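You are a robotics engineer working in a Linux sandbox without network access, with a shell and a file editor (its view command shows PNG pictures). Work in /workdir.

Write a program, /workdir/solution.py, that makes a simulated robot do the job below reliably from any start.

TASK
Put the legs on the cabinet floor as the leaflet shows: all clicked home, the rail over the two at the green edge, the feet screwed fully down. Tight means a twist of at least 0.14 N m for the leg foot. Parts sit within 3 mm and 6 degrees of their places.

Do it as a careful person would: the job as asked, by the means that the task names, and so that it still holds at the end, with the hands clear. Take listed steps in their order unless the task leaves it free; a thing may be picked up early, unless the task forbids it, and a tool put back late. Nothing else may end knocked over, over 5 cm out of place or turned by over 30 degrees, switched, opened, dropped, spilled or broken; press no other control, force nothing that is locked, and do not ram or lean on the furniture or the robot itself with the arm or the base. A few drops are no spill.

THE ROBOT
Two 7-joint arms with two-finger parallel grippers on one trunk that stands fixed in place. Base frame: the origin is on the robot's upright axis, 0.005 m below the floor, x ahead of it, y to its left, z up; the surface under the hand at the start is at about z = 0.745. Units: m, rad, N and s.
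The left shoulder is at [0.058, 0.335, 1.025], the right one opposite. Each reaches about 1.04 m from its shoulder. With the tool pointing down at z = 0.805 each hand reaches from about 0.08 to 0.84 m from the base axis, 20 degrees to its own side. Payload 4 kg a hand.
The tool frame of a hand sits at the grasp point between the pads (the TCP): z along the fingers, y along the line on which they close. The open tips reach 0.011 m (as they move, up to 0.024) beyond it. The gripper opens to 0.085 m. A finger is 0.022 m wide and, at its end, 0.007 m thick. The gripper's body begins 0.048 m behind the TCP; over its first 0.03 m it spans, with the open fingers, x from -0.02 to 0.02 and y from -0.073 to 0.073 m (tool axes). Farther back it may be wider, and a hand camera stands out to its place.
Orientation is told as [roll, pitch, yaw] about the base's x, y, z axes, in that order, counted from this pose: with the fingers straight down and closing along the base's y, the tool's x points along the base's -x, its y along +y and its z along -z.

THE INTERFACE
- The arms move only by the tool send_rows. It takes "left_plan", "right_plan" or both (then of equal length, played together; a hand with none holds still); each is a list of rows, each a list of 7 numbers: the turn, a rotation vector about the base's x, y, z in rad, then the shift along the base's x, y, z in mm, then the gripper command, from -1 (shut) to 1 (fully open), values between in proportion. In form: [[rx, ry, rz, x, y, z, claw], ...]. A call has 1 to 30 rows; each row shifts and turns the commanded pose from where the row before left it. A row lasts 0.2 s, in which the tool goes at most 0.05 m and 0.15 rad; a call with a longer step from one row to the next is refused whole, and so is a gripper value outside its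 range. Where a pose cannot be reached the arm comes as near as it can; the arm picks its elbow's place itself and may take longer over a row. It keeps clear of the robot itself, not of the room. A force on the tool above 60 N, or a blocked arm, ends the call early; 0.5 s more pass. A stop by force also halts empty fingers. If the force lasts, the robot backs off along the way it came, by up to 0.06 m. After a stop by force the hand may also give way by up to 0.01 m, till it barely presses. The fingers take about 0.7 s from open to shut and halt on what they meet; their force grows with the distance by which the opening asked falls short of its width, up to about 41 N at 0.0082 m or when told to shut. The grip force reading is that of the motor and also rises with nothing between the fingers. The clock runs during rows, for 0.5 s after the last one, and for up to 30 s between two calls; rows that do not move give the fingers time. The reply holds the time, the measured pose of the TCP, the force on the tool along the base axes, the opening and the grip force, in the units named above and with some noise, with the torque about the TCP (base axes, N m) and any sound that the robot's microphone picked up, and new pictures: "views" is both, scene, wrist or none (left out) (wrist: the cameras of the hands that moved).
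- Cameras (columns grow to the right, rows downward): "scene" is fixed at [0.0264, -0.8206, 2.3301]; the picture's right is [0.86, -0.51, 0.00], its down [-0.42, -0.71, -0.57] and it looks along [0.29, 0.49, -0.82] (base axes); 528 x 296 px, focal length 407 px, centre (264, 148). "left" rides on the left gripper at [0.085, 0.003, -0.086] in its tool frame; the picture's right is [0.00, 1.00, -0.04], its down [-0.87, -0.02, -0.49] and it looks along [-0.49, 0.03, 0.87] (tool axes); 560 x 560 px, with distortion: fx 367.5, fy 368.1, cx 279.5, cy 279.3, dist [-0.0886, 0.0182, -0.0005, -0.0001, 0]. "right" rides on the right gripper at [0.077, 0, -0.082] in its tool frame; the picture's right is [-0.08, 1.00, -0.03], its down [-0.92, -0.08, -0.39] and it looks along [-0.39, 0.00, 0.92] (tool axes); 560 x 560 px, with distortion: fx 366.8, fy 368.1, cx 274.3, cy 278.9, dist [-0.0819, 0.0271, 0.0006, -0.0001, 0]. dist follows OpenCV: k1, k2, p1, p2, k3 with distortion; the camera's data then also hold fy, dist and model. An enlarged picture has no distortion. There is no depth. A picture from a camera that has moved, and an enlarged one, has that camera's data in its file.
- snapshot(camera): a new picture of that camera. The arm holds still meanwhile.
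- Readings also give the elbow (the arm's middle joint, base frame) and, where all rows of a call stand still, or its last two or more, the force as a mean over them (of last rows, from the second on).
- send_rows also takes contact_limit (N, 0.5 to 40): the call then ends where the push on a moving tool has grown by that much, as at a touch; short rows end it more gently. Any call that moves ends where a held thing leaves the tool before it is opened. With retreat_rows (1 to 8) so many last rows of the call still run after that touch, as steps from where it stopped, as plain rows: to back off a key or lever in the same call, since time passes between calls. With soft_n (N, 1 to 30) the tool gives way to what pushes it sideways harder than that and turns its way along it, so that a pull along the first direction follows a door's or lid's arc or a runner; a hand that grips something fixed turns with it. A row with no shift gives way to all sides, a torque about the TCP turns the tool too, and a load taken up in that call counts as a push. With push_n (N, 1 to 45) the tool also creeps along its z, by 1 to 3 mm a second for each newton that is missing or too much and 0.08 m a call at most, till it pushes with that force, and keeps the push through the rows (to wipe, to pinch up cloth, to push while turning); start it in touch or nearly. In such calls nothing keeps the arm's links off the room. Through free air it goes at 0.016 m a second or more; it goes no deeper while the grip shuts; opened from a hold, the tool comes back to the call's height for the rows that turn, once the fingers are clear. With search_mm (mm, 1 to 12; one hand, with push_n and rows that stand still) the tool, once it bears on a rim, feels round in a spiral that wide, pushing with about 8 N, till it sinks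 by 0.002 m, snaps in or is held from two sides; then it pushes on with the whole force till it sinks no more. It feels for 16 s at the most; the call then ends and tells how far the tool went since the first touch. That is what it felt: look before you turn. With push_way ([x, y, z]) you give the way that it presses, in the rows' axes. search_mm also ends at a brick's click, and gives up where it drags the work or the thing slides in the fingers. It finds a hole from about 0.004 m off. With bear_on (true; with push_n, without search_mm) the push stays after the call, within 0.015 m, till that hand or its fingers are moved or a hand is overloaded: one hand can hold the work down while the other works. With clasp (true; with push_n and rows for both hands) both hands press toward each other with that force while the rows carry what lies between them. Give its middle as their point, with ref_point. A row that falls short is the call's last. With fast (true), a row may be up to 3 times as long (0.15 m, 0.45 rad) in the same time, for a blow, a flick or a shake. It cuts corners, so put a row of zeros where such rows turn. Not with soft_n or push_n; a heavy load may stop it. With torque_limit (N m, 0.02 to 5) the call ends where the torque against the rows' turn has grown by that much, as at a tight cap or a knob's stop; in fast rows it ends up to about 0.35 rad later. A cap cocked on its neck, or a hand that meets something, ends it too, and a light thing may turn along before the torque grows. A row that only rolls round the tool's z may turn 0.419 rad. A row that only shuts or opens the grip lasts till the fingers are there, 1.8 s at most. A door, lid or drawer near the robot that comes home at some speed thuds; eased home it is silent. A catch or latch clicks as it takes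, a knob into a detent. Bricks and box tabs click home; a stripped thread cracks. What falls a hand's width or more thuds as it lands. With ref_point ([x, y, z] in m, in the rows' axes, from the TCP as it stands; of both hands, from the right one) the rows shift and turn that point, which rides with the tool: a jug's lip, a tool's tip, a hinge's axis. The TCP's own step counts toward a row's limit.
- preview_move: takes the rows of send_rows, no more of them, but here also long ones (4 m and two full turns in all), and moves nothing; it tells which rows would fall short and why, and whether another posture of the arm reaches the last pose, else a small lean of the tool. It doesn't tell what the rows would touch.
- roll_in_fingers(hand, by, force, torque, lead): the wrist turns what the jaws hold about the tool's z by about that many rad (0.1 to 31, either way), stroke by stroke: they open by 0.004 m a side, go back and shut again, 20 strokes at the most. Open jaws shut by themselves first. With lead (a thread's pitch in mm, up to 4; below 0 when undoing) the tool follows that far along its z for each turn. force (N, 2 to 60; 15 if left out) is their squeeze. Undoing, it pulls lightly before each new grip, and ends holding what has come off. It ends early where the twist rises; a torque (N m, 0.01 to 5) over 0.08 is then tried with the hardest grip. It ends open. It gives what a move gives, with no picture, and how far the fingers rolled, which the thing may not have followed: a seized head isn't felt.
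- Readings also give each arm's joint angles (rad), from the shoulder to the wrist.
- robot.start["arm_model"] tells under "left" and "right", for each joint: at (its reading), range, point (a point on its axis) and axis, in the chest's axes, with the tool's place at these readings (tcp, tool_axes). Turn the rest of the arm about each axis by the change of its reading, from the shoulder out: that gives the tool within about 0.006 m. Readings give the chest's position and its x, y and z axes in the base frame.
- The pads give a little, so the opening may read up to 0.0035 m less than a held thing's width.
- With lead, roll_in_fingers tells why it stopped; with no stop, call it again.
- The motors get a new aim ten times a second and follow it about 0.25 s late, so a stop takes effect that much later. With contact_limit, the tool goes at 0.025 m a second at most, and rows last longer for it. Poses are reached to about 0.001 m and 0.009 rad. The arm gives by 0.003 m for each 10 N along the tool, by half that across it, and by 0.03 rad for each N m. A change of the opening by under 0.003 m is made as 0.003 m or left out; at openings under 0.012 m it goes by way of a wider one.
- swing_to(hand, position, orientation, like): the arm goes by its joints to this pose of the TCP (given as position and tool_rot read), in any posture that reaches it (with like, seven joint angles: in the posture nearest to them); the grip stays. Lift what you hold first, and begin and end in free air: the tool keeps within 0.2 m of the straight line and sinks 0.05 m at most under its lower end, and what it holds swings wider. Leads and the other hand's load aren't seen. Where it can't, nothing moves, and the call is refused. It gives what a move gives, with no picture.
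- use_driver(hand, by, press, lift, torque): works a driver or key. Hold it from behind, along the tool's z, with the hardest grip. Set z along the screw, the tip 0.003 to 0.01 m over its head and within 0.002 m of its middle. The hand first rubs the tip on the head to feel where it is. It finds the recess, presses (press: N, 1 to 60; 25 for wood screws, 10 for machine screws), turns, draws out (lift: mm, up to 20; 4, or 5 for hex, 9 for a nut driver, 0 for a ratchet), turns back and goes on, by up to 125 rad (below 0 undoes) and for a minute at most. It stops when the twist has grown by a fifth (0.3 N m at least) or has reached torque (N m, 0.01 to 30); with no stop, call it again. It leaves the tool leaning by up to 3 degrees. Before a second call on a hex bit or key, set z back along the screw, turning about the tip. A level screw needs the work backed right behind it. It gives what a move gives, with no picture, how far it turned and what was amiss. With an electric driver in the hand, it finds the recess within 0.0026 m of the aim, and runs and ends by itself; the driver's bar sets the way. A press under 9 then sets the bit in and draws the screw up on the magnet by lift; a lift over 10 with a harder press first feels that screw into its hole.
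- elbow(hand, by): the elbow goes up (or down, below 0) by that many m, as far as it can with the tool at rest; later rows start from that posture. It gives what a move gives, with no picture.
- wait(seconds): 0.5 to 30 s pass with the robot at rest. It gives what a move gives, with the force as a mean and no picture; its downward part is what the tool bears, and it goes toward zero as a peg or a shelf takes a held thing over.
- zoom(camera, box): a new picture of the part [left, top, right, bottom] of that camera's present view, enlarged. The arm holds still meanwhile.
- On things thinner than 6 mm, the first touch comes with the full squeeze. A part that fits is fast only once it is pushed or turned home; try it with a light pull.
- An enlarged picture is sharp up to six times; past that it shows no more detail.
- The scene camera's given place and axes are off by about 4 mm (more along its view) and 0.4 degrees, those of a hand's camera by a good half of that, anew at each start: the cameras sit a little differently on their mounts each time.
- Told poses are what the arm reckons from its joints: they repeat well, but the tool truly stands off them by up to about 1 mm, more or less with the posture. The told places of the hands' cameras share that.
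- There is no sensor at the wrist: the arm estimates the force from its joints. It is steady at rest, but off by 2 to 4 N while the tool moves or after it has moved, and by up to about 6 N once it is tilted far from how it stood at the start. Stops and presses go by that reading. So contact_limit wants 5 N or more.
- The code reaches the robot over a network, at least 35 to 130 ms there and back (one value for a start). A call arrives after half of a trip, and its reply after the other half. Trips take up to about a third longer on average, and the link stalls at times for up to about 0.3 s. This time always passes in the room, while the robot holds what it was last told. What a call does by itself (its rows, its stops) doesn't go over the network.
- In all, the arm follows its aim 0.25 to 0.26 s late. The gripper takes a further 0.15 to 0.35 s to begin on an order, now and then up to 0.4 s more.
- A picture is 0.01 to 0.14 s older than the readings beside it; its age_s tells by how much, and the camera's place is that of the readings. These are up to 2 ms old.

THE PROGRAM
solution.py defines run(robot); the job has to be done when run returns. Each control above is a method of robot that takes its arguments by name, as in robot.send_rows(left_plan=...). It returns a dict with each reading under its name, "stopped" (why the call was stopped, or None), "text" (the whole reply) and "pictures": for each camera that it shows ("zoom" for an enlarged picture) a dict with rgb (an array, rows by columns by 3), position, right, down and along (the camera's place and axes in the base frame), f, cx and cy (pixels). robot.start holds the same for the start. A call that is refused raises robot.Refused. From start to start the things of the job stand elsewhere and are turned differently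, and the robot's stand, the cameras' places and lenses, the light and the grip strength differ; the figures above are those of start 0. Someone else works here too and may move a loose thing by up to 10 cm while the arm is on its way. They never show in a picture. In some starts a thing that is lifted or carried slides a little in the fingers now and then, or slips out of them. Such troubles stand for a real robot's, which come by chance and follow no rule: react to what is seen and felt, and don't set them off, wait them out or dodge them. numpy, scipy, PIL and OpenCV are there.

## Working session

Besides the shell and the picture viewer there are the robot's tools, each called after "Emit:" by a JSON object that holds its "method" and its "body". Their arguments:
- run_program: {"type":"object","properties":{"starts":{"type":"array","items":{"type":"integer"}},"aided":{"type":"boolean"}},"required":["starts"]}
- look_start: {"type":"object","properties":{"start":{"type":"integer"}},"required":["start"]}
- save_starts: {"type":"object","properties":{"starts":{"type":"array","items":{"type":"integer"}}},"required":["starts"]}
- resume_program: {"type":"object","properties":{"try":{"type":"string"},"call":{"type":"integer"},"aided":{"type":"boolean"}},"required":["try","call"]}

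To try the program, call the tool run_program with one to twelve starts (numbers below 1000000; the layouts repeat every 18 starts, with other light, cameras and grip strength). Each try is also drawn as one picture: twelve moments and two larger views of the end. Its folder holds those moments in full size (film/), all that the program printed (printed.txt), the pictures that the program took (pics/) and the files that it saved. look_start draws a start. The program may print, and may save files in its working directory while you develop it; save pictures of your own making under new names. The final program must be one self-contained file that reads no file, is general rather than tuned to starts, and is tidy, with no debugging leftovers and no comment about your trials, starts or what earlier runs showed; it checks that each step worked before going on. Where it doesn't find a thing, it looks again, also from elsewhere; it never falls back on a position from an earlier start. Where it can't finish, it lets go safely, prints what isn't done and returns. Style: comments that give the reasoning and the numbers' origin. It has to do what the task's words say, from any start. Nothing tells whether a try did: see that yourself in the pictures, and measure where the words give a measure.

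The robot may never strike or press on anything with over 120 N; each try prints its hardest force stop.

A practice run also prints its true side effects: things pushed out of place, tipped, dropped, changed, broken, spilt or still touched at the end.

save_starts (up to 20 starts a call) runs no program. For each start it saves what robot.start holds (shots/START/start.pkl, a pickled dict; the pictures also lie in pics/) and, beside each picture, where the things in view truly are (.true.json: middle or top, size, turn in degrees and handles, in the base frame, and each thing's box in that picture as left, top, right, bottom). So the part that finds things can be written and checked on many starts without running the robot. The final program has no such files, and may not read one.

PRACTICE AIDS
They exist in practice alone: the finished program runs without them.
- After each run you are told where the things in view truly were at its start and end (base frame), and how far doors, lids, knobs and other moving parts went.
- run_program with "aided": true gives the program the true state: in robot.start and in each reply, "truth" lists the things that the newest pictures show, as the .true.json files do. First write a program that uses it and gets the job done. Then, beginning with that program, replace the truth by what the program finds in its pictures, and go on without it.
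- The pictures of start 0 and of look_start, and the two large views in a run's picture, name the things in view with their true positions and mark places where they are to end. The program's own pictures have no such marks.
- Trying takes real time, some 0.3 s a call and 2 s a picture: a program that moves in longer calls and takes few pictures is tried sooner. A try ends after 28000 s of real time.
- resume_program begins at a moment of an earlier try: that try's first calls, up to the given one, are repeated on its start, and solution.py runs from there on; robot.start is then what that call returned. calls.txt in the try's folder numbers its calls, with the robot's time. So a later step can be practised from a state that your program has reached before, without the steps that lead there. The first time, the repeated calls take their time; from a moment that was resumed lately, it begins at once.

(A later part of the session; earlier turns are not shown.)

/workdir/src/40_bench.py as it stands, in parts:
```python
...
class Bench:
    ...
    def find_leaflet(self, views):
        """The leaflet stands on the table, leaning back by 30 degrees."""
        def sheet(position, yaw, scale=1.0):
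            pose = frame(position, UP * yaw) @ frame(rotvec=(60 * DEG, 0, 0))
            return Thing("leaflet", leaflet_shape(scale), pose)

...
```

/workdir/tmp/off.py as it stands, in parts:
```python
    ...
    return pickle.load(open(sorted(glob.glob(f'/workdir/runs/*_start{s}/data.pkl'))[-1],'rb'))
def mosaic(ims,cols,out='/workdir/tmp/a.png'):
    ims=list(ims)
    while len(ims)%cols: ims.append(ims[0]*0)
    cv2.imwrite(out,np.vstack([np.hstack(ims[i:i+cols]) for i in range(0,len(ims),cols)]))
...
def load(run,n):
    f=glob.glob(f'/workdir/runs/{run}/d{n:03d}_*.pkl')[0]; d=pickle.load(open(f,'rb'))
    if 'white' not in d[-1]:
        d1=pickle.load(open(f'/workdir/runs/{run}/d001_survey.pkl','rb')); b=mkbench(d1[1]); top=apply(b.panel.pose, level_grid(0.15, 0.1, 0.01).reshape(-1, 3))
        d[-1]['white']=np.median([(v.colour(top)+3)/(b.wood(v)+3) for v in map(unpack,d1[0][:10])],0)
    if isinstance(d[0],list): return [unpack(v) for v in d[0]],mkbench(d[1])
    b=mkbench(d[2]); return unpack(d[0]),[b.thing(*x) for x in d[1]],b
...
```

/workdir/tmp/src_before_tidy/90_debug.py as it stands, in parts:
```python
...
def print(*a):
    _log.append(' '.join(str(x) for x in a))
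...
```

Emit:
{"method": "run_program", "body": {"starts": [2006,2007,2008,2009,2010,2011,2012,2013,2014,2015,2016,2017], "aided": false}}

```text
start 2006: the program ran to its end; ended at 1538 s after 592 calls; force stops 0; side effects: none; picture: runs/029_start2006/film.png
truly, at the start (base frame, m): plinth rail middle [0.67, -0.478, 0.749], turned 9.0 degrees; knock-in leg holder middle [0.447, 0.322, 0.755], turned -81.0 degrees; knock-in leg holder middle [0.531, -0.238, 0.755], turned -120.0 degrees; knock-in leg holder middle [0.815, -0.319, 0.755], turned -77.0 degrees; knock-in leg holder middle [0.602, 0.415, 0.755], turned 8.0 degrees; cabinet leg middle [0.82, 0.306, 0.759], turned -111.0 degrees; cabinet leg middle [0.73, -0.246, 0.759], turned -165.0 degrees; cabinet leg middle [0.73, 0.307, 0.759], turned 84.0 degrees; cabinet leg middle [0.713, -0.353, 0.759], turned 85.0 degrees; leg foot middle [0.467, 0.413, 0.755], turned 38.0 degrees; leg foot middle [0.541, 0.33, 0.755], turned 10.0 degrees; leg foot middle [0.619, -0.222, 0.755], turned 101.0 degrees; leg foot middle [0.525, -0.375, 0.755], turned 129.0 degrees; cabinet floor panel middle [0.583, 0.027, 0.749], turned -94.0 degrees
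truly, at the end (base frame, m): plinth rail middle [0.491, 0.034, 0.838], turned 86.0 degrees; knock-in leg holder middle [0.67, -0.109, 0.766], turned -94.0 degrees; knock-in leg holder middle [0.686, 0.151, 0.766], turned -94.0 degrees; knock-in leg holder middle [0.483, -0.097, 0.766], turned 86.0 degrees; knock-in leg holder middle [0.499, 0.163, 0.766], turned -94.0 degrees; cabinet leg middle [0.499, 0.163, 0.817], turned -52.0 degrees; cabinet leg middle [0.483, -0.097, 0.817], turned 23.0 degrees; cabinet leg middle [0.67, -0.109, 0.817], turned -149.0 degrees; cabinet leg middle [0.686, 0.151, 0.817], turned 158.0 degrees; leg foot middle [0.499, 0.163, 0.869], turned -112.0 degrees; leg foot middle [0.686, 0.151, 0.869], turned -162.0 degrees; leg foot middle [0.67, -0.109, 0.869], turned -17.0 degrees; leg foot middle [0.483, -0.097, 0.869], turned 54.0 degrees
Looking again, because the fingers missed the holder.
All parts are home and the feet are tight.

start 2007: the program ran to its end; ended at 1273 s after 508 calls; force stops 0; side effects: none; picture: runs/029_start2007/film.png
truly, at the start (base frame, m): plinth rail middle [0.515, -0.351, 0.749], turned -11.0 degrees; knock-in leg holder middle [0.723, 0.342, 0.755], turned 40.0 degrees; knock-in leg holder middle [0.502, -0.248, 0.755], turned -89.0 degrees; knock-in leg holder middle [0.588, 0.35, 0.755], turned 42.0 degrees; knock-in leg holder middle [0.581, -0.271, 0.755], turned -107.0 degrees; cabinet leg middle [0.82, 0.23, 0.759], turned 179.0 degrees; cabinet leg middle [0.764, -0.218, 0.759], turned 160.0 degrees; cabinet leg middle [0.862, 0.34, 0.759], turned 32.0 degrees; cabinet leg middle [0.677, -0.279, 0.791], turned -75.0 degrees; leg foot middle [0.469, 0.379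, 0.755], turned -117.0 degrees; leg foot middle [0.568, -0.444, 0.755], turned 92.0 degrees; leg foot middle [0.671, 0.456, 0.755], turned 28.0 degrees; leg foot middle [0.879, -0.243, 0.755], turned 19.0 degrees; cabinet floor panel middle [0.562, 0.051, 0.749], turned -93.0 degrees
truly, at the end (base frame, m): plinth rail middle [0.472, 0.057, 0.836], turned 87.0 degrees; knock-in leg holder middle [0.463, -0.069, 0.765], turned -93.0 degrees; knock-in leg holder middle [0.645, -0.08, 0.765], turned -93.0 degrees; knock-in leg holder middle [0.661, 0.172, 0.765], turned 87.0 degrees; knock-in leg holder middle [0.479, 0.183, 0.765], turned -93.0 degrees; cabinet leg middle [0.463, -0.069, 0.816], turned 75.0 degrees; cabinet leg middle [0.479, 0.183, 0.816], turned -57.0 degrees; cabinet leg middle [0.661, 0.172, 0.816], turned -117.0 degrees; cabinet leg middle [0.645, -0.08, 0.816], turned -47.0 degrees; leg foot middle [0.479, 0.183, 0.866], turned 35.0 degrees; leg foot middle [0.645, -0.08, 0.866], turned -62.0 degrees; leg foot middle [0.661, 0.172, 0.866], turned 169.0 degrees; leg foot middle [0.463, -0.069, 0.866], turned -96.0 degrees
All parts are home and the feet are tight.

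start 2008: the program ran to its end; ended at 1468 s after 561 calls; force stops 0; side effects: none; picture: runs/029_start2008/film.png
truly, at the start (base frame, m): plinth rail middle [0.657, -0.533, 0.756], turned 174.0 degrees; knock-in leg holder middle [0.498, 0.448, 0.763], turned -92.0 degrees; knock-in leg holder middle [0.642, 0.303, 0.763], turned -67.0 degrees; knock-in leg holder middle [0.615, 0.404, 0.763], turned -143.0 degrees; knock-in leg holder middle [0.581, -0.357, 0.763], turned -169.0 degrees; cabinet leg middle [0.934, 0.245, 0.767], turned -31.0 degrees; cabinet leg middle [0.712, -0.285, 0.767], turned -30.0 degrees; cabinet leg middle [0.869, 0.369, 0.767], turned 92.0 degrees; cabinet leg middle [0.82, -0.368, 0.767], turned 109.0 degrees; leg foot middle [0.482, -0.391, 0.763], turned 175.0 degrees; leg foot middle [0.47, 0.286, 0.763], turned 30.0 degrees; leg foot middle [0.519, -0.263, 0.763], turned 107.0 degrees; leg foot middle [0.699, -0.363, 0.763], turned -92.0 degrees; cabinet floor panel middle [0.624, -0.015, 0.757], turned -88.0 degrees
truly, at the end (base frame, m): plinth rail middle [0.531, -0.019, 0.846], turned -88.0 degrees; knock-in leg holder middle [0.525, 0.112, 0.773], turned -88.0 degrees; knock-in leg holder middle [0.713, 0.119, 0.773], turned -88.0 degrees; knock-in leg holder middle [0.536, -0.149, 0.773], turned 92.0 degrees; knock-in leg holder middle [0.723, -0.141, 0.773], turned -88.0 degrees; cabinet leg middle [0.713, 0.119, 0.825], turned 92.0 degrees; cabinet leg middle [0.723, -0.141, 0.825], turned -167.0 degrees; cabinet leg middle [0.536, -0.149, 0.825], turned 43.0 degrees; cabinet leg middle [0.525, 0.112, 0.825], turned -129.0 degrees; leg foot middle [0.536, -0.149, 0.877], turned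 138.0 degrees; leg foot middle [0.713, 0.119, 0.877], turned -146.0 degrees; leg foot middle [0.525, 0.112, 0.877], turned 171.0 degrees; leg foot middle [0.723, -0.141, 0.877], turned -134.0 degrees
Looking again, because the fingers missed the rail.
All parts are home and the feet are tight.

start 2009: the program ran to its end; ended at 1631 s after 651 calls; force stops 0; side effects: none; picture: runs/029_start2009/film.png
truly, at the start (base frame, m): plinth rail middle [0.579, -0.359, 0.751], turned 12.0 degrees; knock-in leg holder middle [0.525, 0.344, 0.757], turned 36.0 degrees; knock-in leg holder middle [0.46, -0.238, 0.757], turned -142.0 degrees; knock-in leg holder middle [0.634, 0.507, 0.757], turned 32.0 degrees; knock-in leg holder middle [0.514, 0.454, 0.757], turned -126.0 degrees; cabinet leg middle [0.749, 0.349, 0.76], turned 38.0 degrees; cabinet leg middle [0.827, -0.197, 0.76], turned -44.0 degrees; cabinet leg middle [0.785, 0.469, 0.76], turned 68.0 degrees; cabinet leg middle [0.856, -0.326, 0.76], turned -3.0 degrees; leg foot middle [0.64, 0.322, 0.757], turned 102.0 degrees; leg foot middle [0.632, -0.191, 0.757], turned -100.0 degrees; leg foot middle [0.564, -0.263, 0.757], turned -120.0 degrees; leg foot middle [0.569, -0.432, 0.757], turned -96.0 degrees; cabinet floor panel middle [0.616, 0.077, 0.752], turned -93.0 degrees
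truly, at the end (base frame, m): plinth rail middle [0.531, 0.086, 0.831], turned 85.0 degrees; knock-in leg holder middle [0.52, -0.029, 0.767], turned -95.0 degrees; knock-in leg holder middle [0.708, 0.185, 0.767], turned -95.0 degrees; knock-in leg holder middle [0.686, -0.045, 0.767], turned -95.0 degrees; knock-in leg holder middle [0.542, 0.201, 0.767], turned -95.0 degrees; cabinet leg middle [0.542, 0.201, 0.813], turned -105.0 degrees; cabinet leg middle [0.708, 0.185, 0.813], turned -103.0 degrees; cabinet leg middle [0.686, -0.045, 0.813], turned -154.0 degrees; cabinet leg middle [0.52, -0.029, 0.813], turned 54.0 degrees; leg foot middle [0.708, 0.185, 0.858], turned 11.0 degrees; leg foot middle [0.686, -0.045, 0.858], turned -171.0 degrees; leg foot middle [0.52, -0.029, 0.858], turned -150.0 degrees; leg foot middle [0.542, 0.201, 0.858], turned -23.0 degrees
Looking again, because the holder slipped out of the fingers.
Looking again, because the leg slipped out of the fingers.
All parts are home and the feet are tight.

start 2010: the program ran to its end; ended at 1395 s after 509 calls; force stops 0; side effects: none; picture: runs/029_start2010/film.png
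truly, at the start (base frame, m): plinth rail middle [0.698, -0.424, 0.741], turned -5.0 degrees; knock-in leg holder middle [0.55, -0.262, 0.747], turned -2.0 degrees; knock-in leg holder middle [0.413, -0.244, 0.747], turned -170.0 degrees; knock-in leg holder middle [0.645, 0.46, 0.747], turned 158.0 degrees; knock-in leg holder middle [0.458, -0.339, 0.747], turned 111.0 degrees; cabinet leg middle [0.678, 0.319, 0.751], turned 175.0 degrees; cabinet leg middle [0.755, -0.264, 0.751], turned -25.0 degrees; cabinet leg middle [0.727, 0.438, 0.751], turned 81.0 degrees; cabinet leg middle [0.894, -0.304, 0.751], turned -173.0 degrees; leg foot middle [0.471, 0.479, 0.747], turned -30.0 degrees; leg foot middle [0.403, 0.391, 0.747], turned -118.0 degrees; leg foot middle [0.543, 0.29, 0.747], turned 34.0 degrees; leg foot middle [0.662, -0.234, 0.747], turned 114.0 degrees; cabinet floor panel middle [0.569, 0.038, 0.741], turned -92.0 degrees
truly, at the end (base frame, m): plinth rail middle [0.482, 0.042, 0.824], turned 88.0 degrees; knock-in leg holder middle [0.487, 0.162, 0.757], turned 88.0 degrees; knock-in leg holder middle [0.662, 0.155, 0.757], turned -92.0 degrees; knock-in leg holder middle [0.651, -0.087, 0.757], turned 88.0 degrees; knock-in leg holder middle [0.477, -0.079, 0.757], turned 88.0 degrees; cabinet leg middle [0.487, 0.162, 0.805], turned 67.0 degrees; cabinet leg middle [0.651, -0.087, 0.805], turned 107.0 degrees; cabinet leg middle [0.662, 0.155, 0.805], turned -123.0 degrees; cabinet leg middle [0.477, -0.079, 0.805], turned -112.0 degrees; leg foot middle [0.487, 0.162, 0.853], turned -159.0 degrees; leg foot middle [0.477, -0.079, 0.853], turned 97.0 degrees; leg foot middle [0.662, 0.155, 0.853], turned -74.0 degrees; leg foot middle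 [0.651, -0.087, 0.853], turned 43.0 degrees
All parts are home and the feet are tight.

start 2011: the program ran to its end; ended at 1401 s after 538 calls; force stops 0; side effects: none; picture: runs/029_start2011/film.png
truly, at the start (base frame, m): plinth rail middle [0.467, -0.62, 0.759], turned -5.0 degrees; knock-in leg holder middle [0.424, 0.161, 0.766], turned 171.0 degrees; knock-in leg holder middle [0.757, 0.218, 0.766], turned 127.0 degrees; knock-in leg holder middle [0.545, 0.314, 0.766], turned 68.0 degrees; knock-in leg holder middle [0.681, 0.288, 0.766], turned 56.0 degrees; cabinet leg middle [0.552, 0.182, 0.77], turned -128.0 degrees; cabinet leg middle [0.744, -0.394, 0.77], turned -20.0 degrees; cabinet leg middle [0.652, 0.141, 0.77], turned -96.0 degrees; cabinet leg middle [0.634, -0.506, 0.77], turned -97.0 degrees; leg foot middle [0.378, -0.506, 0.766], turned 135.0 degrees; leg foot middle [0.562, -0.482, 0.766], turned -159.0 degrees; leg foot middle [0.861, -0.414, 0.766], turned -129.0 degrees; leg foot middle [0.437, -0.435, 0.766], turned -176.0 degrees; cabinet floor panel middle [0.542, -0.144, 0.76], turned -97.0 degrees
truly, at the end (base frame, m): plinth rail middle [0.452, -0.133, 0.846], turned 83.0 degrees; knock-in leg holder middle [0.617, -0.28, 0.776], turned 83.0 degrees; knock-in leg holder middle [0.437, -0.258, 0.776], turned 83.0 degrees; knock-in leg holder middle [0.468, -0.008, 0.776], turned 83.0 degrees; knock-in leg holder middle [0.648, -0.03, 0.776], turned 83.0 degrees; cabinet leg middle [0.617, -0.28, 0.826], turned 98.0 degrees; cabinet leg middle [0.648, -0.03, 0.826], turned 118.0 degrees; cabinet leg middle [0.437, -0.258, 0.826], turned 68.0 degrees; cabinet leg middle [0.468, -0.008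, 0.826], turned -51.0 degrees; leg foot middle [0.617, -0.28, 0.876], turned -2.0 degrees; leg foot middle [0.437, -0.258, 0.876], turned -21.0 degrees
Looking again, because the leg slipped out of the fingers.
All parts are home and the feet are tight.

start 2012: the program ran to its end; ended at 1196 s after 476 calls; force stops 0; side effects: none; picture: runs/029_start2012/film.png
truly, at the start (base frame, m): plinth rail middle [0.644, -0.518, 0.759], turned -169.0 degrees; knock-in leg holder middle [0.62, 0.303, 0.766], turned 84.0 degrees; knock-in leg holder middle [0.433, -0.323, 0.766], turned -80.0 degrees; knock-in leg holder middle [0.731, 0.146, 0.766], turned -92.0 degrees; knock-in leg holder middle [0.518, -0.331, 0.766], turned -94.0 degrees; cabinet leg middle [0.72, 0.306, 0.769], turned 101.0 degrees; cabinet leg middle [0.771, -0.281, 0.769], turned -105.0 degrees; cabinet leg middle [0.673, 0.432, 0.769], turned -30.0 degrees; cabinet leg middle [0.692, -0.406, 0.769], turned 85.0 degrees; leg foot middle [0.434, 0.441, 0.766], turned 62.0 degrees; leg foot middle [0.599, -0.277, 0.766], turned 173.0 degrees; leg foot middle [0.434, 0.257, 0.766], turned 99.0 degrees; leg foot middle [0.549, -0.435, 0.766], turned -101.0 degrees; cabinet floor panel middle [0.532, -0.018, 0.76], turned -87.0 degrees
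truly, at the end (base frame, m): plinth rail middle [0.44, -0.023, 0.848], turned -88.0 degrees; knock-in leg holder middle [0.446, -0.151, 0.776], turned 93.0 degrees; knock-in leg holder middle [0.434, 0.106, 0.776], turned -87.0 degrees; knock-in leg holder middle [0.619, 0.114, 0.776], turned -87.0 degrees; knock-in leg holder middle [0.63, -0.142, 0.776], turned -87.0 degrees; cabinet leg middle [0.446, -0.151, 0.827], turned 42.0 degrees; cabinet leg middle [0.434, 0.106, 0.827], turned -25.0 degrees; cabinet leg middle [0.619, 0.114, 0.827], turned 67.0 degrees; cabinet leg middle [0.63, -0.142, 0.827], turned 97.0 degrees; leg foot middle [0.434, 0.106, 0.878], turned 166.0 degrees; leg foot middle [0.446, -0.151, 0.878], turned -11.0 degrees; leg foot middle [0.619, 0.114, 0.878], turned -132.0 degrees; leg foot middle [0.63, -0.142, 0.878], turned 70.0 degrees
All parts are home and the feet are tight.

start 2013: the program ran to its end; ended at 1306 s after 506 calls; force stops 0; side effects: none; picture: runs/029_start2013/film.png
truly, at the start (base frame, m): plinth rail middle [0.538, -0.492, 0.746], turned 19.0 degrees; knock-in leg holder middle [0.541, 0.256, 0.752], turned 96.0 degrees; knock-in leg holder middle [0.632, 0.262, 0.752], turned 38.0 degrees; knock-in leg holder middle [0.762, -0.371, 0.752], turned -50.0 degrees; knock-in leg holder middle [0.509, -0.332, 0.752], turned 73.0 degrees; cabinet leg middle [0.824, 0.222, 0.755], turned 62.0 degrees; cabinet leg middle [0.695, -0.311, 0.755], turned -98.0 degrees; cabinet leg middle [0.609, 0.367, 0.755], turned -67.0 degrees; cabinet leg middle [0.88, -0.357, 0.755], turned -81.0 degrees; leg foot middle [0.484, 0.352, 0.752], turned 68.0 degrees; leg foot middle [0.699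, 0.218, 0.752], turned -137.0 degrees; leg foot middle [0.419, -0.362, 0.752], turned 131.0 degrees; leg foot middle [0.605, -0.301, 0.752], turned 34.0 degrees; cabinet floor panel middle [0.566, -0.051, 0.746], turned -100.0 degrees
truly, at the end (base frame, m): plinth rail middle [0.488, -0.033, 0.826], turned 78.0 degrees; knock-in leg holder middle [0.464, -0.146, 0.761], turned 78.0 degrees; knock-in leg holder middle [0.676, 0.048, 0.761], turned 78.0 degrees; knock-in leg holder middle [0.511, 0.082, 0.761], turned 78.0 degrees; knock-in leg holder middle [0.628, -0.18, 0.761], turned 78.0 degrees; cabinet leg middle [0.464, -0.146, 0.808], turned 43.0 degrees; cabinet leg middle [0.676, 0.048, 0.808], turned 139.0 degrees; cabinet leg middle [0.628, -0.18, 0.808], turned -162.0 degrees; cabinet leg middle [0.511, 0.082, 0.808], turned 151.0 degrees; leg foot middle [0.464, -0.146, 0.854], turned 111.0 degrees; leg foot middle [0.676, 0.048, 0.854], turned -44.0 degrees; leg foot middle [0.511, 0.082, 0.854], turned -50.0 degrees
All parts are home and the feet are tight.

start 2014: the program ran to its end; ended at 1249 s after 499 calls; force stops 0; side effects: none; picture: runs/029_start2014/film.png
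truly, at the start (base frame, m): plinth rail middle [0.603, -0.463, 0.757], turned 19.0 degrees; knock-in leg holder middle [0.463, 0.487, 0.764], turned 74.0 degrees; knock-in leg holder middle [0.446, -0.298, 0.764], turned -15.0 degrees; knock-in leg holder middle [0.583, 0.271, 0.764], turned -52.0 degrees; knock-in leg holder middle [0.417, 0.276, 0.764], turned 37.0 degrees; cabinet leg middle [0.716, 0.24, 0.767], turned -52.0 degrees; cabinet leg middle [0.818, -0.213, 0.767], turned -166.0 degrees; cabinet leg middle [0.741, 0.403, 0.767], turned 92.0 degrees; cabinet leg middle [0.834, -0.353, 0.767], turned 75.0 degrees; leg foot middle [0.571, -0.33, 0.764], turned -64.0 degrees; leg foot middle [0.65, -0.267, 0.764], turned -77.0 degrees; leg foot middle [0.723, -0.339, 0.764], turned -79.0 degrees; cabinet floor panel middle [0.572, -0.021, 0.757], turned -86.0 degrees; leaflet middle [0.92, 0.054, 0.871], turned -83.0 degrees
truly, at the end (base frame, m): plinth rail middle [0.476, -0.029, 0.849], turned 94.0 degrees; knock-in leg holder middle [0.486, -0.164, 0.774], turned -86.0 degrees; knock-in leg holder middle [0.68, -0.149, 0.774], turned -86.0 degrees; knock-in leg holder middle [0.659, 0.121, 0.774], turned -86.0 degrees; knock-in leg holder middle [0.465, 0.106, 0.774], turned 94.0 degrees; cabinet leg middle [0.68, -0.149, 0.828], turned 180.0 degrees; cabinet leg middle [0.465, 0.106, 0.828], turned -83.0 degrees; cabinet leg middle [0.659, 0.121, 0.828], turned 90.0 degrees; cabinet leg middle [0.486, -0.164, 0.828], turned 67.0 degrees; leg foot middle [0.68, -0.149, 0.881], turned 129.0 degrees; leg foot middle [0.486, -0.164, 0.881], turned 161.0 degrees; leg foot middle [0.465, 0.106, 0.881], turned 135.0 degrees; leg foot middle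 [0.659, 0.121, 0.881], turned 153.0 degrees
All parts are home and the feet are tight.

start 2015: the program ran to its end; ended at 1483 s after 615 calls; force stops 0; side effects: none; picture: runs/029_start2015/film.png
truly, at the start (base frame, m): plinth rail middle [0.61, -0.53, 0.748], turned 25.0 degrees; knock-in leg holder middle [0.523, 0.304, 0.755], turned -11.0 degrees; knock-in leg holder middle [0.438, -0.307, 0.755], turned -109.0 degrees; knock-in leg holder middle [0.707, -0.356, 0.755], turned -160.0 degrees; knock-in leg holder middle [0.487, 0.413, 0.755], turned -88.0 degrees; cabinet leg middle [0.675, 0.229, 0.759], turned 49.0 degrees; cabinet leg middle [0.905, -0.32, 0.759], turned -103.0 degrees; cabinet leg middle [0.744, 0.349, 0.759], turned -11.0 degrees; cabinet leg middle [0.844, -0.301, 0.792], turned -96.0 degrees; leg foot middle [0.567, -0.305, 0.755], turned -2.0 degrees; leg foot middle [0.565, 0.21, 0.755], turned -173.0 degrees; leg foot middle [0.622, 0.368, 0.755], turned 83.0 degrees; leg foot middle [0.573, -0.411, 0.755], turned -88.0 degrees; cabinet floor panel middle [0.597, -0.043, 0.749], turned -95.0 degrees
truly, at the end (base frame, m): plinth rail middle [0.504, -0.035, 0.838], turned 85.0 degrees; knock-in leg holder middle [0.493, -0.166, 0.765], turned -95.0 degrees; knock-in leg holder middle [0.703, 0.078, 0.765], turned -95.0 degrees; knock-in leg holder middle [0.68, -0.182, 0.765], turned -95.0 degrees; knock-in leg holder middle [0.515, 0.094, 0.765], turned -95.0 degrees; cabinet leg middle [0.703, 0.078, 0.817], turned 164.0 degrees; cabinet leg middle [0.515, 0.094, 0.817], turned -91.0 degrees; cabinet leg middle [0.493, -0.166, 0.817], turned 43.0 degrees; cabinet leg middle [0.68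, -0.182, 0.817], turned -164.0 degrees; leg foot middle [0.68, -0.182, 0.869], turned 153.0 degrees; leg foot middle [0.515, 0.094, 0.869], turned -79.0 degrees; leg foot middle [0.703, 0.078, 0.869], turned -158.0 degrees; leg foot middle [0.493, -0.166, 0.869], turned 94.0 degrees
Looking again, because the leg is no longer where it was.
Looking again, because the fingers missed the foot.
All parts are home and the feet are tight.

start 2016: the program ran to its end; ended at 1462 s after 567 calls; force stops 0; side effects: none; picture: runs/029_start2016/film.png
truly, at the start (base frame, m): plinth rail middle [0.587, -0.36, 0.755], turned 177.0 degrees; knock-in leg holder middle [0.593, -0.097, 0.761], turned -74.0 degrees; knock-in leg holder middle [0.452, -0.17, 0.761], turned -23.0 degrees; knock-in leg holder middle [0.579, 0.592, 0.761], turned -55.0 degrees; knock-in leg holder middle [0.474, 0.431, 0.761], turned -87.0 degrees; cabinet leg middle [0.746, 0.481, 0.765], turned -178.0 degrees; cabinet leg middle [0.712, -0.068, 0.796], turned -75.0 degrees; cabinet leg middle [0.592, 0.467, 0.765], turned 37.0 degrees; cabinet leg middle [0.834, -0.13, 0.765], turned -23.0 degrees; leg foot middle [0.559, -0.203, 0.761], turned 117.0 degrees; leg foot middle [0.365, 0.441, 0.761], turned -82.0 degrees; leg foot middle [0.403, 0.564, 0.761], turned 22.0 degrees; leg foot middle [0.719, -0.197, 0.761], turned -176.0 degrees; cabinet floor panel middle [0.551, 0.15, 0.755], turned -86.0 degrees; leaflet middle [0.864, 0.192, 0.872], turned -81.0 degrees
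truly, at the end (base frame, m): plinth rail middle [0.463, 0.143, 0.839], turned -85.0 degrees; knock-in leg holder middle [0.648, 0.035, 0.771], turned -86.0 degrees; knock-in leg holder middle [0.472, 0.021, 0.771], turned -86.0 degrees; knock-in leg holder middle [0.629, 0.279, 0.771], turned -86.0 degrees; knock-in leg holder middle [0.453, 0.265, 0.771], turned -86.0 degrees; cabinet leg middle [0.472, 0.021, 0.82], turned -64.0 degrees; cabinet leg middle [0.629, 0.279, 0.82], turned 160.0 degrees; cabinet leg middle [0.648, 0.035, 0.82], turned 167.0 degrees; cabinet leg middle [0.453, 0.265, 0.82], turned -40.0 degrees; leg foot middle [0.648, 0.035, 0.868], turned 81.0 degrees; leg foot middle [0.472, 0.021, 0.868], turned 167.0 degrees; leg foot middle [0.629, 0.279, 0.868], turned -76.0 degrees; leg foot middle [0.453, 0.265, 0.868], turned 166.0 degrees
Looking again, because the leg slipped out of the fingers.
All parts are home and the feet are tight.

start 2017: the program ran to its end; ended at 1288 s after 506 calls; force stops 0; side effects: none; picture: runs/029_start2017/film.png
truly, at the start (base frame, m): plinth rail middle [0.564, -0.431, 0.749], turned -6.0 degrees; knock-in leg holder middle [0.784, -0.325, 0.756], turned -66.0 degrees; knock-in leg holder middle [0.418, -0.25, 0.756], turned 173.0 degrees; knock-in leg holder middle [0.684, 0.327, 0.756], turned -62.0 degrees; knock-in leg holder middle [0.804, 0.416, 0.756], turned 126.0 degrees; cabinet leg middle [0.826, 0.274, 0.76], turned -134.0 degrees; cabinet leg middle [0.745, -0.175, 0.759], turned 97.0 degrees; cabinet leg middle [0.565, 0.391, 0.76], turned 174.0 degrees; cabinet leg middle [0.663, -0.298, 0.794], turned -75.0 degrees; leg foot middle [0.405, 0.473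, 0.756], turned 168.0 degrees; leg foot middle [0.574, -0.324, 0.756], turned 129.0 degrees; leg foot middle [0.433, 0.377, 0.756], turned 62.0 degrees; leg foot middle [0.527, -0.233, 0.756], turned 18.0 degrees; cabinet floor panel middle [0.557, 0.034, 0.75], turned -92.0 degrees
truly, at the end (base frame, m): plinth rail middle [0.464, 0.037, 0.84], turned 88.0 degrees; knock-in leg holder middle [0.649, -0.102, 0.767], turned -92.0 degrees; knock-in leg holder middle [0.468, 0.169, 0.767], turned -92.0 degrees; knock-in leg holder middle [0.658, 0.163, 0.767], turned -92.0 degrees; knock-in leg holder middle [0.459, -0.095, 0.767], turned 88.0 degrees; cabinet leg middle [0.459, -0.095, 0.819], turned 134.0 degrees; cabinet leg middle [0.468, 0.169, 0.819], turned -36.0 degrees; cabinet leg middle [0.658, 0.163, 0.819], turned 74.0 degrees; cabinet leg middle [0.649, -0.102, 0.819], turned -45.0 degrees; leg foot middle [0.468, 0.169, 0.872], turned -39.0 degrees; leg foot middle [0.649, -0.102, 0.872], turned -20.0 degrees; leg foot middle [0.459, -0.095, 0.872], turned -160.0 degrees; leg foot middle [0.658, 0.163, 0.872], turned -127.0 degrees
All parts are home and the feet are tight.
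```

```bash
cd /workdir && ls runs/029_start2011/film; python3 - <<'E'
import cv2,glob,json,numpy as np
P={2006:(.583,.027),2007:(.562,.051),2008:(.624,-.015),2009:(.616,.077),2010:(.569,.038),2011:(.542,-.144),2012:(.532,-.018),2013:(.566,-.051),2014:(.572,-.021),2015:(.597,-.043),2016:(.551,.15),2017:(.557,.034)}
ims=[]
for s,p in P.items():
    fs=sorted(glob.glob(f'runs/029_start{s}/film/*'))
    f=[x for x in fs if x.endswith(('png','jpg')) and 'left' not in x and 'right' not in x][-1]
    im=cv2.imread(f); j=json.load(open(f'runs/029_start{s}/pics/000_scene.json'))
    k=im.shape[1]/cv2.imread(f'runs/029_start{s}/pics/000_scene.png').shape[1]
    d=np.array([*p,.8])-j['position']; z=d@j['along']; c=k*np.array([j['cx']+j['f']*(d@j['right'])/z,j['cy']+j['f']*(d@j['down'])/z])
    half=k*j['f']*0.3/z; g=170/half
    o=cv2.warpAffine(im,np.array([[g,0,170-g*c[0]],[0,g,150-g*c[1]]]),(340,300),flags=cv2.INTER_CUBIC)
    cv2.putText(o,str(s),(5,20),0,0.7,(0,0,255),2); ims.append(o)
print(f,im.shape)
cv2.imwrite('tmp/a.png',np.vstack([np.hstack(ims[i:i+4]) for i in (0,4,8)]))
E
```

```text
00_0s.png
01_48s.png
02_85s.png
03_124s.png
04_205s.png
05_290s.png
06_402s.png
07_557s.png
08_821s.png
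09_984s.png
10_1256s.png
11_1401s.png
runs/029_start2017/film/11_1288s.png (400, 640, 3)
```

View /workdir/tmp/a.png

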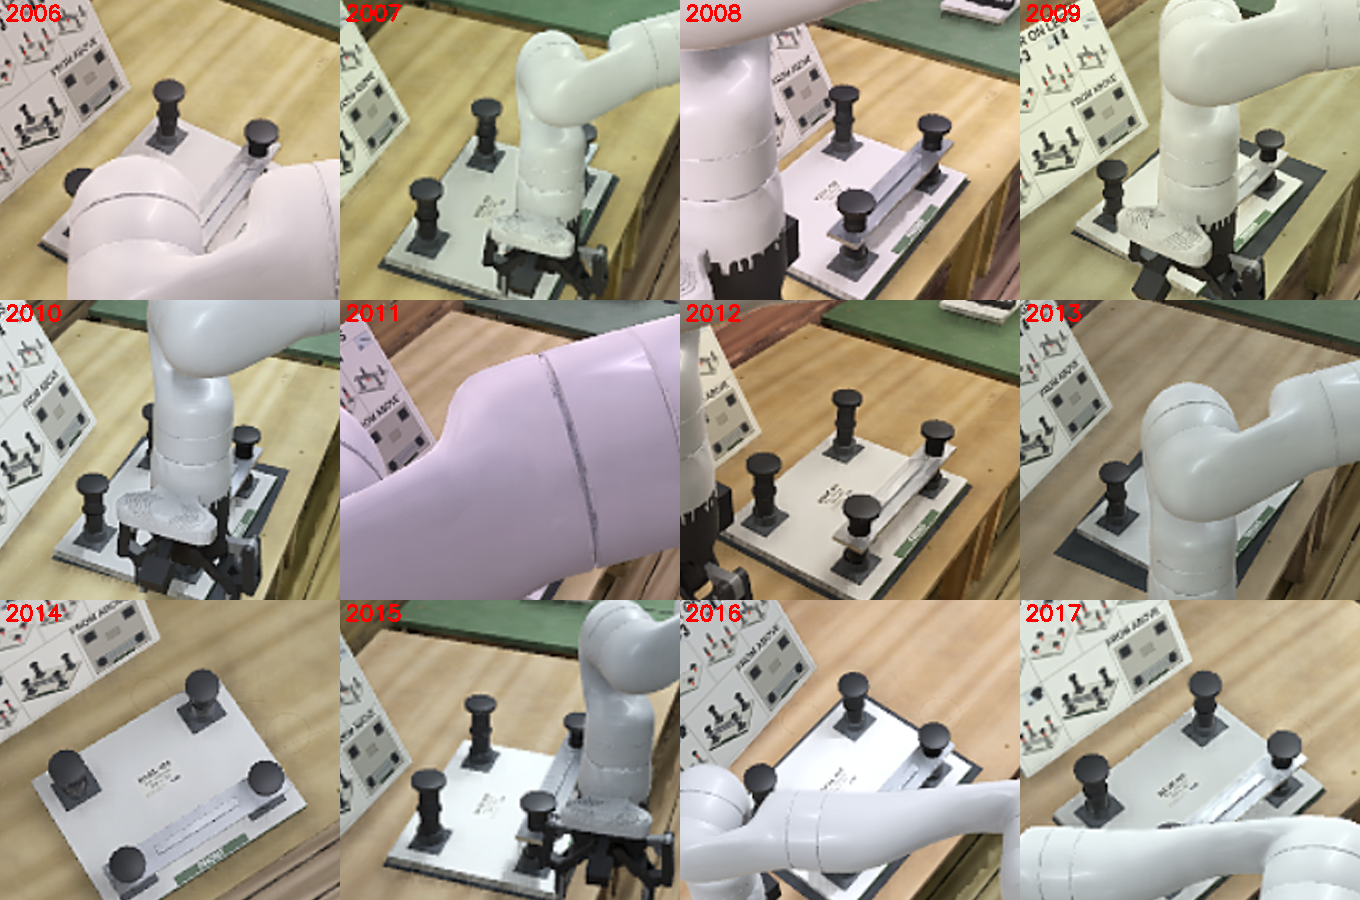

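```bash
cd /workdir && python3 - <<'E'
import cv2,glob,numpy as np
ims=[]
for s,idx in ((2011,(-4,-3,-2,-1)),(2013,(-4,-3,-2,-1)),(2006,(-1,)),(2015,(-1,)),(2016,(-1,)),(2017,(-1,))):
    fs=sorted(glob.glob(f'runs/029_start{s}/pics/*.png'))
    for i in idx:
        o=cv2.resize(cv2.imread(fs[i]),(340,340),interpolation=cv2.INTER_AREA); cv2.putText(o,str(s),(5,20),0,0.7,(0,0,255),2); ims.append(o)
cv2.imwrite('tmp/a.png',np.vstack([np.hstack(ims[i:i+4]) for i in (0,4,8)]))
E
cmp solution.py runs/029_start2017/solution.py && echo "solution.py is the tried file"; grep -n -i -E "open\(|pickle|truth|note\(|debug|trial|start [0-9]|earlier run" solution.py; grep -c roll_in_fingers runs/029_start*/calls.txt | tr '\n' ' '
```

```text
solution.py is the tried file
runs/029_start2006/calls.txt:12 runs/029_start2007/calls.txt:9 runs/029_start2008/calls.txt:12 runs/029_start2009/calls.txt:12 runs/029_start2010/calls.txt:12 runs/029_start2011/calls.txt:12 runs/029_start2012/calls.txt:10 runs/029_start2013/calls.txt:12 runs/029_start2014/calls.txt:10 runs/029_start2015/calls.txt:11 runs/029_start2016/calls.txt:12 runs/029_start2017/calls.txt:8 
```

View /workdir/tmp/a.png

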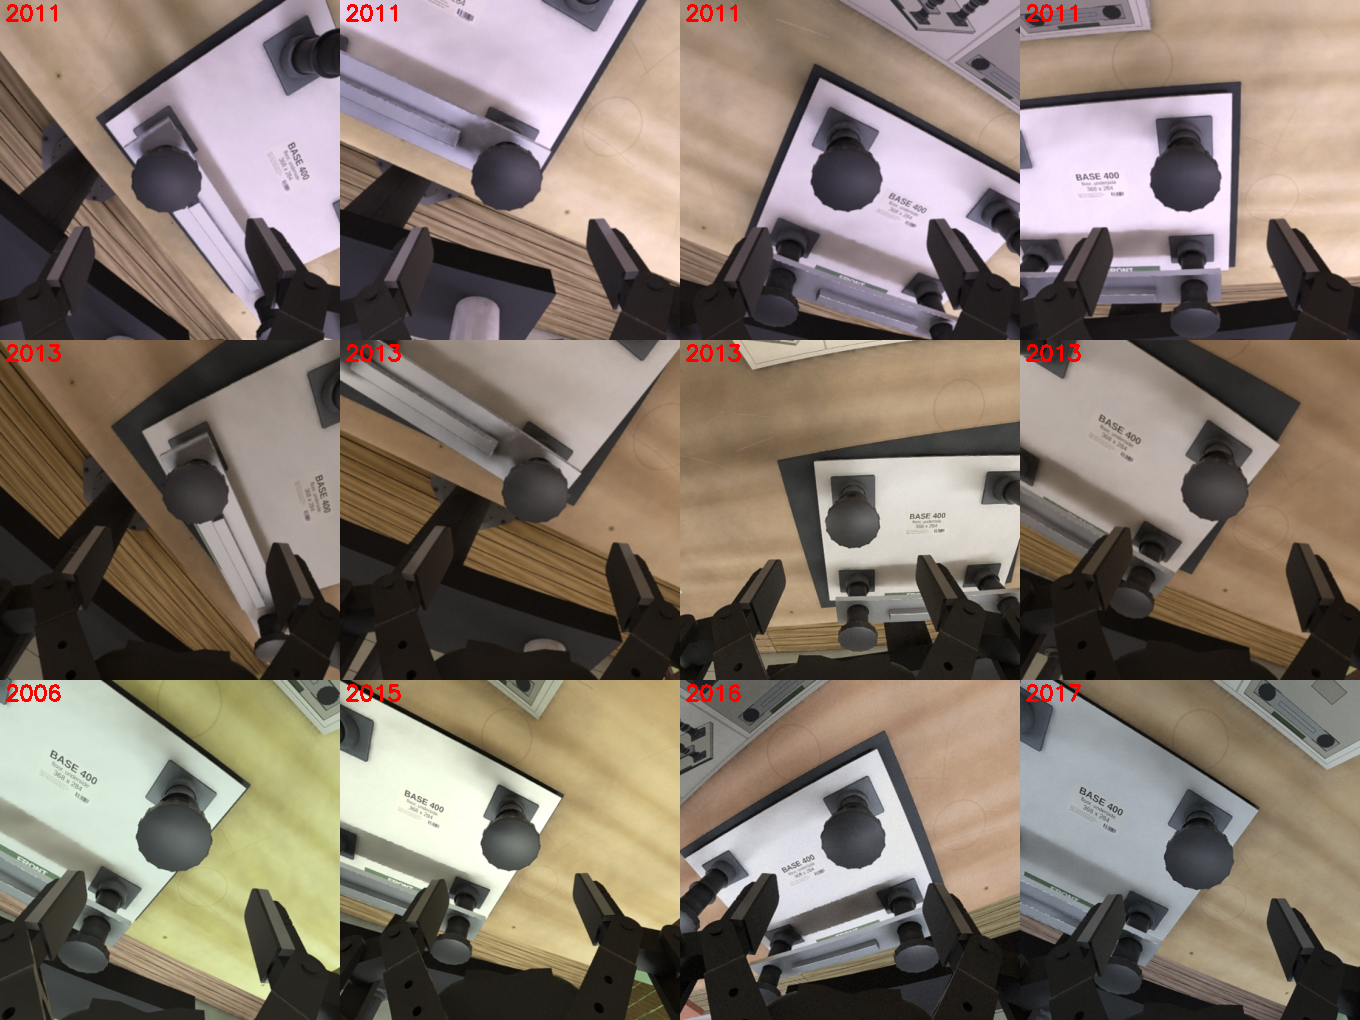

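Emit:
{"method": "run_program", "body": {"starts": [2018,2019,2020,2021,2022,2023], "aided": false}}

```text
start 2018: the program ran to its end; ended at 1332 s after 535 calls; force stops 0; side effects: none; picture: runs/030_start2018/film.png
truly, at the start (base frame, m): plinth rail middle [0.54, -0.532, 0.759], turned -23.0 degrees; knock-in leg holder middle [0.597, 0.297, 0.765], turned 149.0 degrees; knock-in leg holder middle [0.504, -0.645, 0.765], turned -69.0 degrees; knock-in leg holder middle [0.486, 0.303, 0.765], turned 90.0 degrees; knock-in leg holder middle [0.546, 0.193, 0.765], turned -12.0 degrees; cabinet leg middle [0.836, 0.128, 0.768], turned 42.0 degrees; cabinet leg middle [0.727, -0.373, 0.768], turned 159.0 degrees; cabinet leg middle [0.726, 0.204, 0.768], turned 111.0 degrees; cabinet leg middle [0.787, -0.47, 0.768], turned -18.0 degrees; leg foot middle [0.445, 0.201, 0.765], turned 11.0 degrees; leg foot middle [0.629, -0.394, 0.765], turned -87.0 degrees; leg foot middle [0.504, -0.379, 0.765], turned -107.0 degrees; leg foot middle [0.44, -0.414, 0.765], turned 34.0 degrees; cabinet floor panel middle [0.566, -0.122, 0.759], turned -93.0 degrees
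truly, at the end (base frame, m): plinth rail middle [0.478, -0.116, 0.843], turned 86.0 degrees; knock-in leg holder middle [0.663, -0.004, 0.775], turned 86.0 degrees; knock-in leg holder middle [0.47, -0.239, 0.775], turned -94.0 degrees; knock-in leg holder middle [0.486, 0.007, 0.775], turned 86.0 degrees; knock-in leg holder middle [0.647, -0.25, 0.775], turned -94.0 degrees; cabinet leg middle [0.647, -0.25, 0.824], turned 110.0 degrees; cabinet leg middle [0.486, 0.007, 0.824], turned -123.0 degrees; cabinet leg middle [0.663, -0.004, 0.824], turned 59.0 degrees; cabinet leg middle [0.47, -0.239, 0.824], turned -53.0 degrees; leg foot middle [0.647, -0.25, 0.873], turned 44.0 degrees; leg foot middle [0.47, -0.239, 0.873], turned 5.0 degrees; leg foot middle [0.663, -0.004, 0.873], turned 115.0 degrees; leg foot middle [0.486, 0.007, 0.873], turned 171.0 degrees
Looking again, because the leg slipped out of the fingers.
All parts are home and the feet are tight.

start 2019: the program ran to its end; ended at 1400 s after 490 calls; force stops 0; side effects: none; picture: runs/030_start2019/film.png
truly, at the start (base frame, m): plinth rail middle [0.587, -0.459, 0.757], turned 179.0 degrees; knock-in leg holder middle [0.841, -0.296, 0.764], turned 68.0 degrees; knock-in leg holder middle [0.442, -0.237, 0.764], turned 88.0 degrees; knock-in leg holder middle [0.639, 0.355, 0.764], turned -77.0 degrees; knock-in leg holder middle [0.669, -0.193, 0.764], turned -175.0 degrees; cabinet leg middle [0.726, 0.347, 0.768], turned -88.0 degrees; cabinet leg middle [0.844, -0.166, 0.768], turned 39.0 degrees; cabinet leg middle [0.697, 0.456, 0.768], turned 14.0 degrees; cabinet leg middle [0.689, -0.285, 0.768], turned -15.0 degrees; leg foot middle [0.515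, 0.496, 0.764], turned 5.0 degrees; leg foot middle [0.56, -0.196, 0.764], turned -103.0 degrees; leg foot middle [0.538, 0.369, 0.764], turned -85.0 degrees; leg foot middle [0.448, 0.401, 0.764], turned 84.0 degrees; cabinet floor panel middle [0.584, 0.086, 0.758], turned -88.0 degrees
truly, at the end (base frame, m): plinth rail middle [0.49, 0.082, 0.846], turned -88.0 degrees; knock-in leg holder middle [0.496, -0.047, 0.774], turned -88.0 degrees; knock-in leg holder middle [0.681, -0.04, 0.774], turned 92.0 degrees; knock-in leg holder middle [0.672, 0.218, 0.774], turned -88.0 degrees; knock-in leg holder middle [0.486, 0.211, 0.774], turned -88.0 degrees; cabinet leg middle [0.486, 0.211, 0.825], turned -122.0 degrees; cabinet leg middle [0.681, -0.04, 0.825], turned -73.0 degrees; cabinet leg middle [0.496, -0.047, 0.825], turned -126.0 degrees; cabinet leg middle [0.672, 0.218, 0.825], turned 81.0 degrees; leg foot middle [0.486, 0.211, 0.877], turned 123.0 degrees; leg foot middle [0.681, -0.04, 0.877], turned 58.0 degrees; leg foot middle [0.672, 0.218, 0.877], turned 46.0 degrees; leg foot middle [0.496, -0.047, 0.877], turned 172.0 degrees
All parts are home and the feet are tight.

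start 2020: the program ran to its end; ended at 1268 s after 501 calls; force stops 0; side effects: none; picture: runs/030_start2020/film.png
truly, at the start (base frame, m): plinth rail middle [0.518, -0.616, 0.752], turned -41.0 degrees; knock-in leg holder middle [0.453, 0.206, 0.759], turned -55.0 degrees; knock-in leg holder middle [0.627, 0.181, 0.759], turned -122.0 degrees; knock-in leg holder middle [0.495, 0.401, 0.759], turned 159.0 degrees; knock-in leg holder middle [0.544, -0.432, 0.759], turned -85.0 degrees; cabinet leg middle [0.547, 0.181, 0.762], turned -75.0 degrees; cabinet leg middle [0.747, -0.344, 0.762], turned -146.0 degrees; cabinet leg middle [0.793, 0.278, 0.762], turned -104.0 degrees; cabinet leg middle [0.745, -0.465, 0.762], turned 50.0 degrees; leg foot middle [0.727, 0.184, 0.759], turned 41.0 degrees; leg foot middle [0.618, -0.381, 0.759], turned 3.0 degrees; leg foot middle [0.447, -0.411, 0.759], turned 179.0 degrees; leg foot middle [0.652, -0.457, 0.759], turned -10.0 degrees; cabinet floor panel middle [0.543, -0.113, 0.753], turned -94.0 degrees
truly, at the end (base frame, m): plinth rail middle [0.457, -0.107, 0.836], turned 86.0 degrees; knock-in leg holder middle [0.624, -0.239, 0.769], turned -94.0 degrees; knock-in leg holder middle [0.639, 0.003, 0.769], turned -94.0 degrees; knock-in leg holder middle [0.465, 0.014, 0.769], turned 86.0 degrees; knock-in leg holder middle [0.449, -0.228, 0.769], turned -94.0 degrees; cabinet leg middle [0.624, -0.239, 0.817], turned 172.0 degrees; cabinet leg middle [0.465, 0.014, 0.817], turned -167.0 degrees; cabinet leg middle [0.639, 0.003, 0.817], turned 84.0 degrees; cabinet leg middle [0.449, -0.228, 0.817], turned 121.0 degrees; leg foot middle [0.639, 0.003, 0.865], turned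 -164.0 degrees; leg foot middle [0.449, -0.228, 0.865], turned -160.0 degrees; leg foot middle [0.465, 0.014, 0.865], turned 39.0 degrees; leg foot middle [0.624, -0.239, 0.865], turned -171.0 degrees
All parts are home and the feet are tight.

start 2021: the program ran to its end; ended at 1263 s after 486 calls; force stops 0; side effects: none; picture: runs/030_start2021/film.png
truly, at the start (base frame, m): plinth rail middle [0.672, -0.428, 0.756], turned 170.0 degrees; knock-in leg holder middle [0.463, 0.376, 0.763], turned 60.0 degrees; knock-in leg holder middle [0.46, -0.288, 0.763], turned 25.0 degrees; knock-in leg holder middle [0.574, 0.396, 0.763], turned 70.0 degrees; knock-in leg holder middle [0.803, 0.391, 0.763], turned -120.0 degrees; cabinet leg middle [0.743, 0.239, 0.767], turned 168.0 degrees; cabinet leg middle [0.809, -0.202, 0.766], turned -90.0 degrees; cabinet leg middle [0.682, 0.335, 0.766], turned -86.0 degrees; cabinet leg middle [0.75, -0.316, 0.798], turned -96.0 degrees; leg foot middle [0.402, 0.5, 0.763], turned 149.0 degrees; leg foot middle [0.706, -0.244, 0.763], turned -76.0 degrees; leg foot middle [0.565, -0.192, 0.763], turned -169.0 degrees; leg foot middle [0.566, -0.324, 0.763], turned 163.0 degrees; cabinet floor panel middle [0.566, 0.043, 0.757], turned -84.0 degrees
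truly, at the end (base frame, m): plinth rail middle [0.476, 0.035, 0.842], turned -84.0 degrees; knock-in leg holder middle [0.464, 0.158, 0.773], turned 96.0 degrees; knock-in leg holder middle [0.667, -0.071, 0.773], turned 96.0 degrees; knock-in leg holder middle [0.642, 0.176, 0.773], turned 96.0 degrees; knock-in leg holder middle [0.489, -0.089, 0.773], turned 96.0 degrees; cabinet leg middle [0.489, -0.089, 0.822], turned 130.0 degrees; cabinet leg middle [0.464, 0.158, 0.822], turned -36.0 degrees; cabinet leg middle [0.642, 0.176, 0.822], turned 96.0 degrees; cabinet leg middle [0.667, -0.071, 0.822], turned -71.0 degrees; leg foot middle [0.642, 0.176, 0.871], turned -161.0 degrees; leg foot middle [0.464, 0.158, 0.871], turned 57.0 degrees; leg foot middle [0.489, -0.089, 0.871], turned -122.0 degrees; leg foot middle [0.667, -0.071, 0.871], turned -95.0 degrees
All parts are home and the feet are tight.

start 2022: the program ran to its end; ended at 1322 s after 500 calls; force stops 0; side effects: none; picture: runs/030_start2022/film.png
truly, at the start (base frame, m): plinth rail middle [0.702, -0.458, 0.749], turned -8.0 degrees; knock-in leg holder middle [0.419, 0.302, 0.756], turned 103.0 degrees; knock-in leg holder middle [0.647, 0.418, 0.756], turned 114.0 degrees; knock-in leg holder middle [0.666, -0.375, 0.756], turned -173.0 degrees; knock-in leg holder middle [0.456, -0.496, 0.756], turned -23.0 degrees; cabinet leg middle [0.829, 0.293, 0.759], turned 166.0 degrees; cabinet leg middle [0.744, -0.275, 0.759], turned 12.0 degrees; cabinet leg middle [0.699, 0.281, 0.759], turned -179.0 degrees; cabinet leg middle [0.792, -0.393, 0.791], turned -96.0 degrees; leg foot middle [0.406, 0.447, 0.756], turned 67.0 degrees; leg foot middle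 [0.558, 0.222, 0.756], turned -92.0 degrees; leg foot middle [0.458, -0.34, 0.756], turned -174.0 degrees; leg foot middle [0.892, -0.312, 0.756], turned 16.0 degrees; cabinet floor panel middle [0.588, -0.043, 0.75], turned -87.0 degrees; leaflet middle [0.896, 0.016, 0.87], turned -90.0 degrees
truly, at the end (base frame, m): plinth rail middle [0.499, -0.048, 0.834], turned 93.0 degrees; knock-in leg holder middle [0.683, -0.161, 0.766], turned 93.0 degrees; knock-in leg holder middle [0.669, 0.085, 0.766], turned 93.0 degrees; knock-in leg holder middle [0.505, -0.171, 0.766], turned -87.0 degrees; knock-in leg holder middle [0.492, 0.075, 0.766], turned 93.0 degrees; cabinet leg middle [0.492, 0.075, 0.815], turned 18.0 degrees; cabinet leg middle [0.669, 0.085, 0.815], turned 162.0 degrees; cabinet leg middle [0.505, -0.171, 0.815], turned -158.0 degrees; cabinet leg middle [0.683, -0.161, 0.815], turned -13.0 degrees; leg foot middle [0.505, -0.171, 0.864], turned 154.0 degrees; leg foot middle [0.669, 0.085, 0.864], turned -51.0 degrees; leg foot middle [0.683, -0.161, 0.864], turned -60.0 degrees; leg foot middle [0.492, 0.075, 0.864], turned 70.0 degrees
All parts are home and the feet are tight.

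start 2023: the program ran to its end; ended at 1271 s after 486 calls; force stops 0; side effects: none; picture: runs/030_start2023/film.png
truly, at the start (base frame, m): plinth rail middle [0.535, -0.467, 0.749], turned 168.0 degrees; knock-in leg holder middle [0.645, 0.504, 0.756], turned -156.0 degrees; knock-in leg holder middle [0.405, -0.228, 0.756], turned -89.0 degrees; knock-in leg holder middle [0.624, 0.31, 0.756], turned -29.0 degrees; knock-in leg holder middle [0.46, 0.367, 0.756], turned -1.0 degrees; cabinet leg middle [0.799, 0.299, 0.76], turned -160.0 degrees; cabinet leg middle [0.807, -0.257, 0.76], turned -16.0 degrees; cabinet leg middle [0.699, 0.376, 0.76], turned 90.0 degrees; cabinet leg middle [0.8, -0.375, 0.76], turned 87.0 degrees; leg foot middle [0.445, 0.472, 0.756], turned -17.0 degrees; leg foot middle [0.706, -0.227, 0.756], turned -118.0 degrees; leg foot middle [0.503, -0.286, 0.756], turned 97.0 degrees; leg foot middle [0.602, -0.237, 0.756], turned -99.0 degrees; cabinet floor panel middle [0.572, 0.037, 0.75], turned -93.0 degrees
truly, at the end (base frame, m): plinth rail middle [0.476, 0.041, 0.842], turned -93.0 degrees; knock-in leg holder middle [0.47, -0.092, 0.767], turned 87.0 degrees; knock-in leg holder middle [0.675, 0.167, 0.767], turned -93.0 degrees; knock-in leg holder middle [0.663, -0.101, 0.767], turned -93.0 degrees; knock-in leg holder middle [0.482, 0.176, 0.767], turned -93.0 degrees; cabinet leg middle [0.47, -0.092, 0.82], turned 121.0 degrees; cabinet leg middle [0.482, 0.176, 0.82], turned -38.0 degrees; cabinet leg middle [0.675, 0.167, 0.82], turned -117.0 degrees; cabinet leg middle [0.663, -0.101, 0.82], turned -90.0 degrees; leg foot middle [0.675, 0.167, 0.873], turned -44.0 degrees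; leg foot middle [0.482, 0.176, 0.873], turned -41.0 degrees; leg foot middle [0.47, -0.092, 0.873], turned 145.0 degrees; leg foot middle [0.663, -0.101, 0.873], turned -57.0 degrees
All parts are home and the feet are tight.
```

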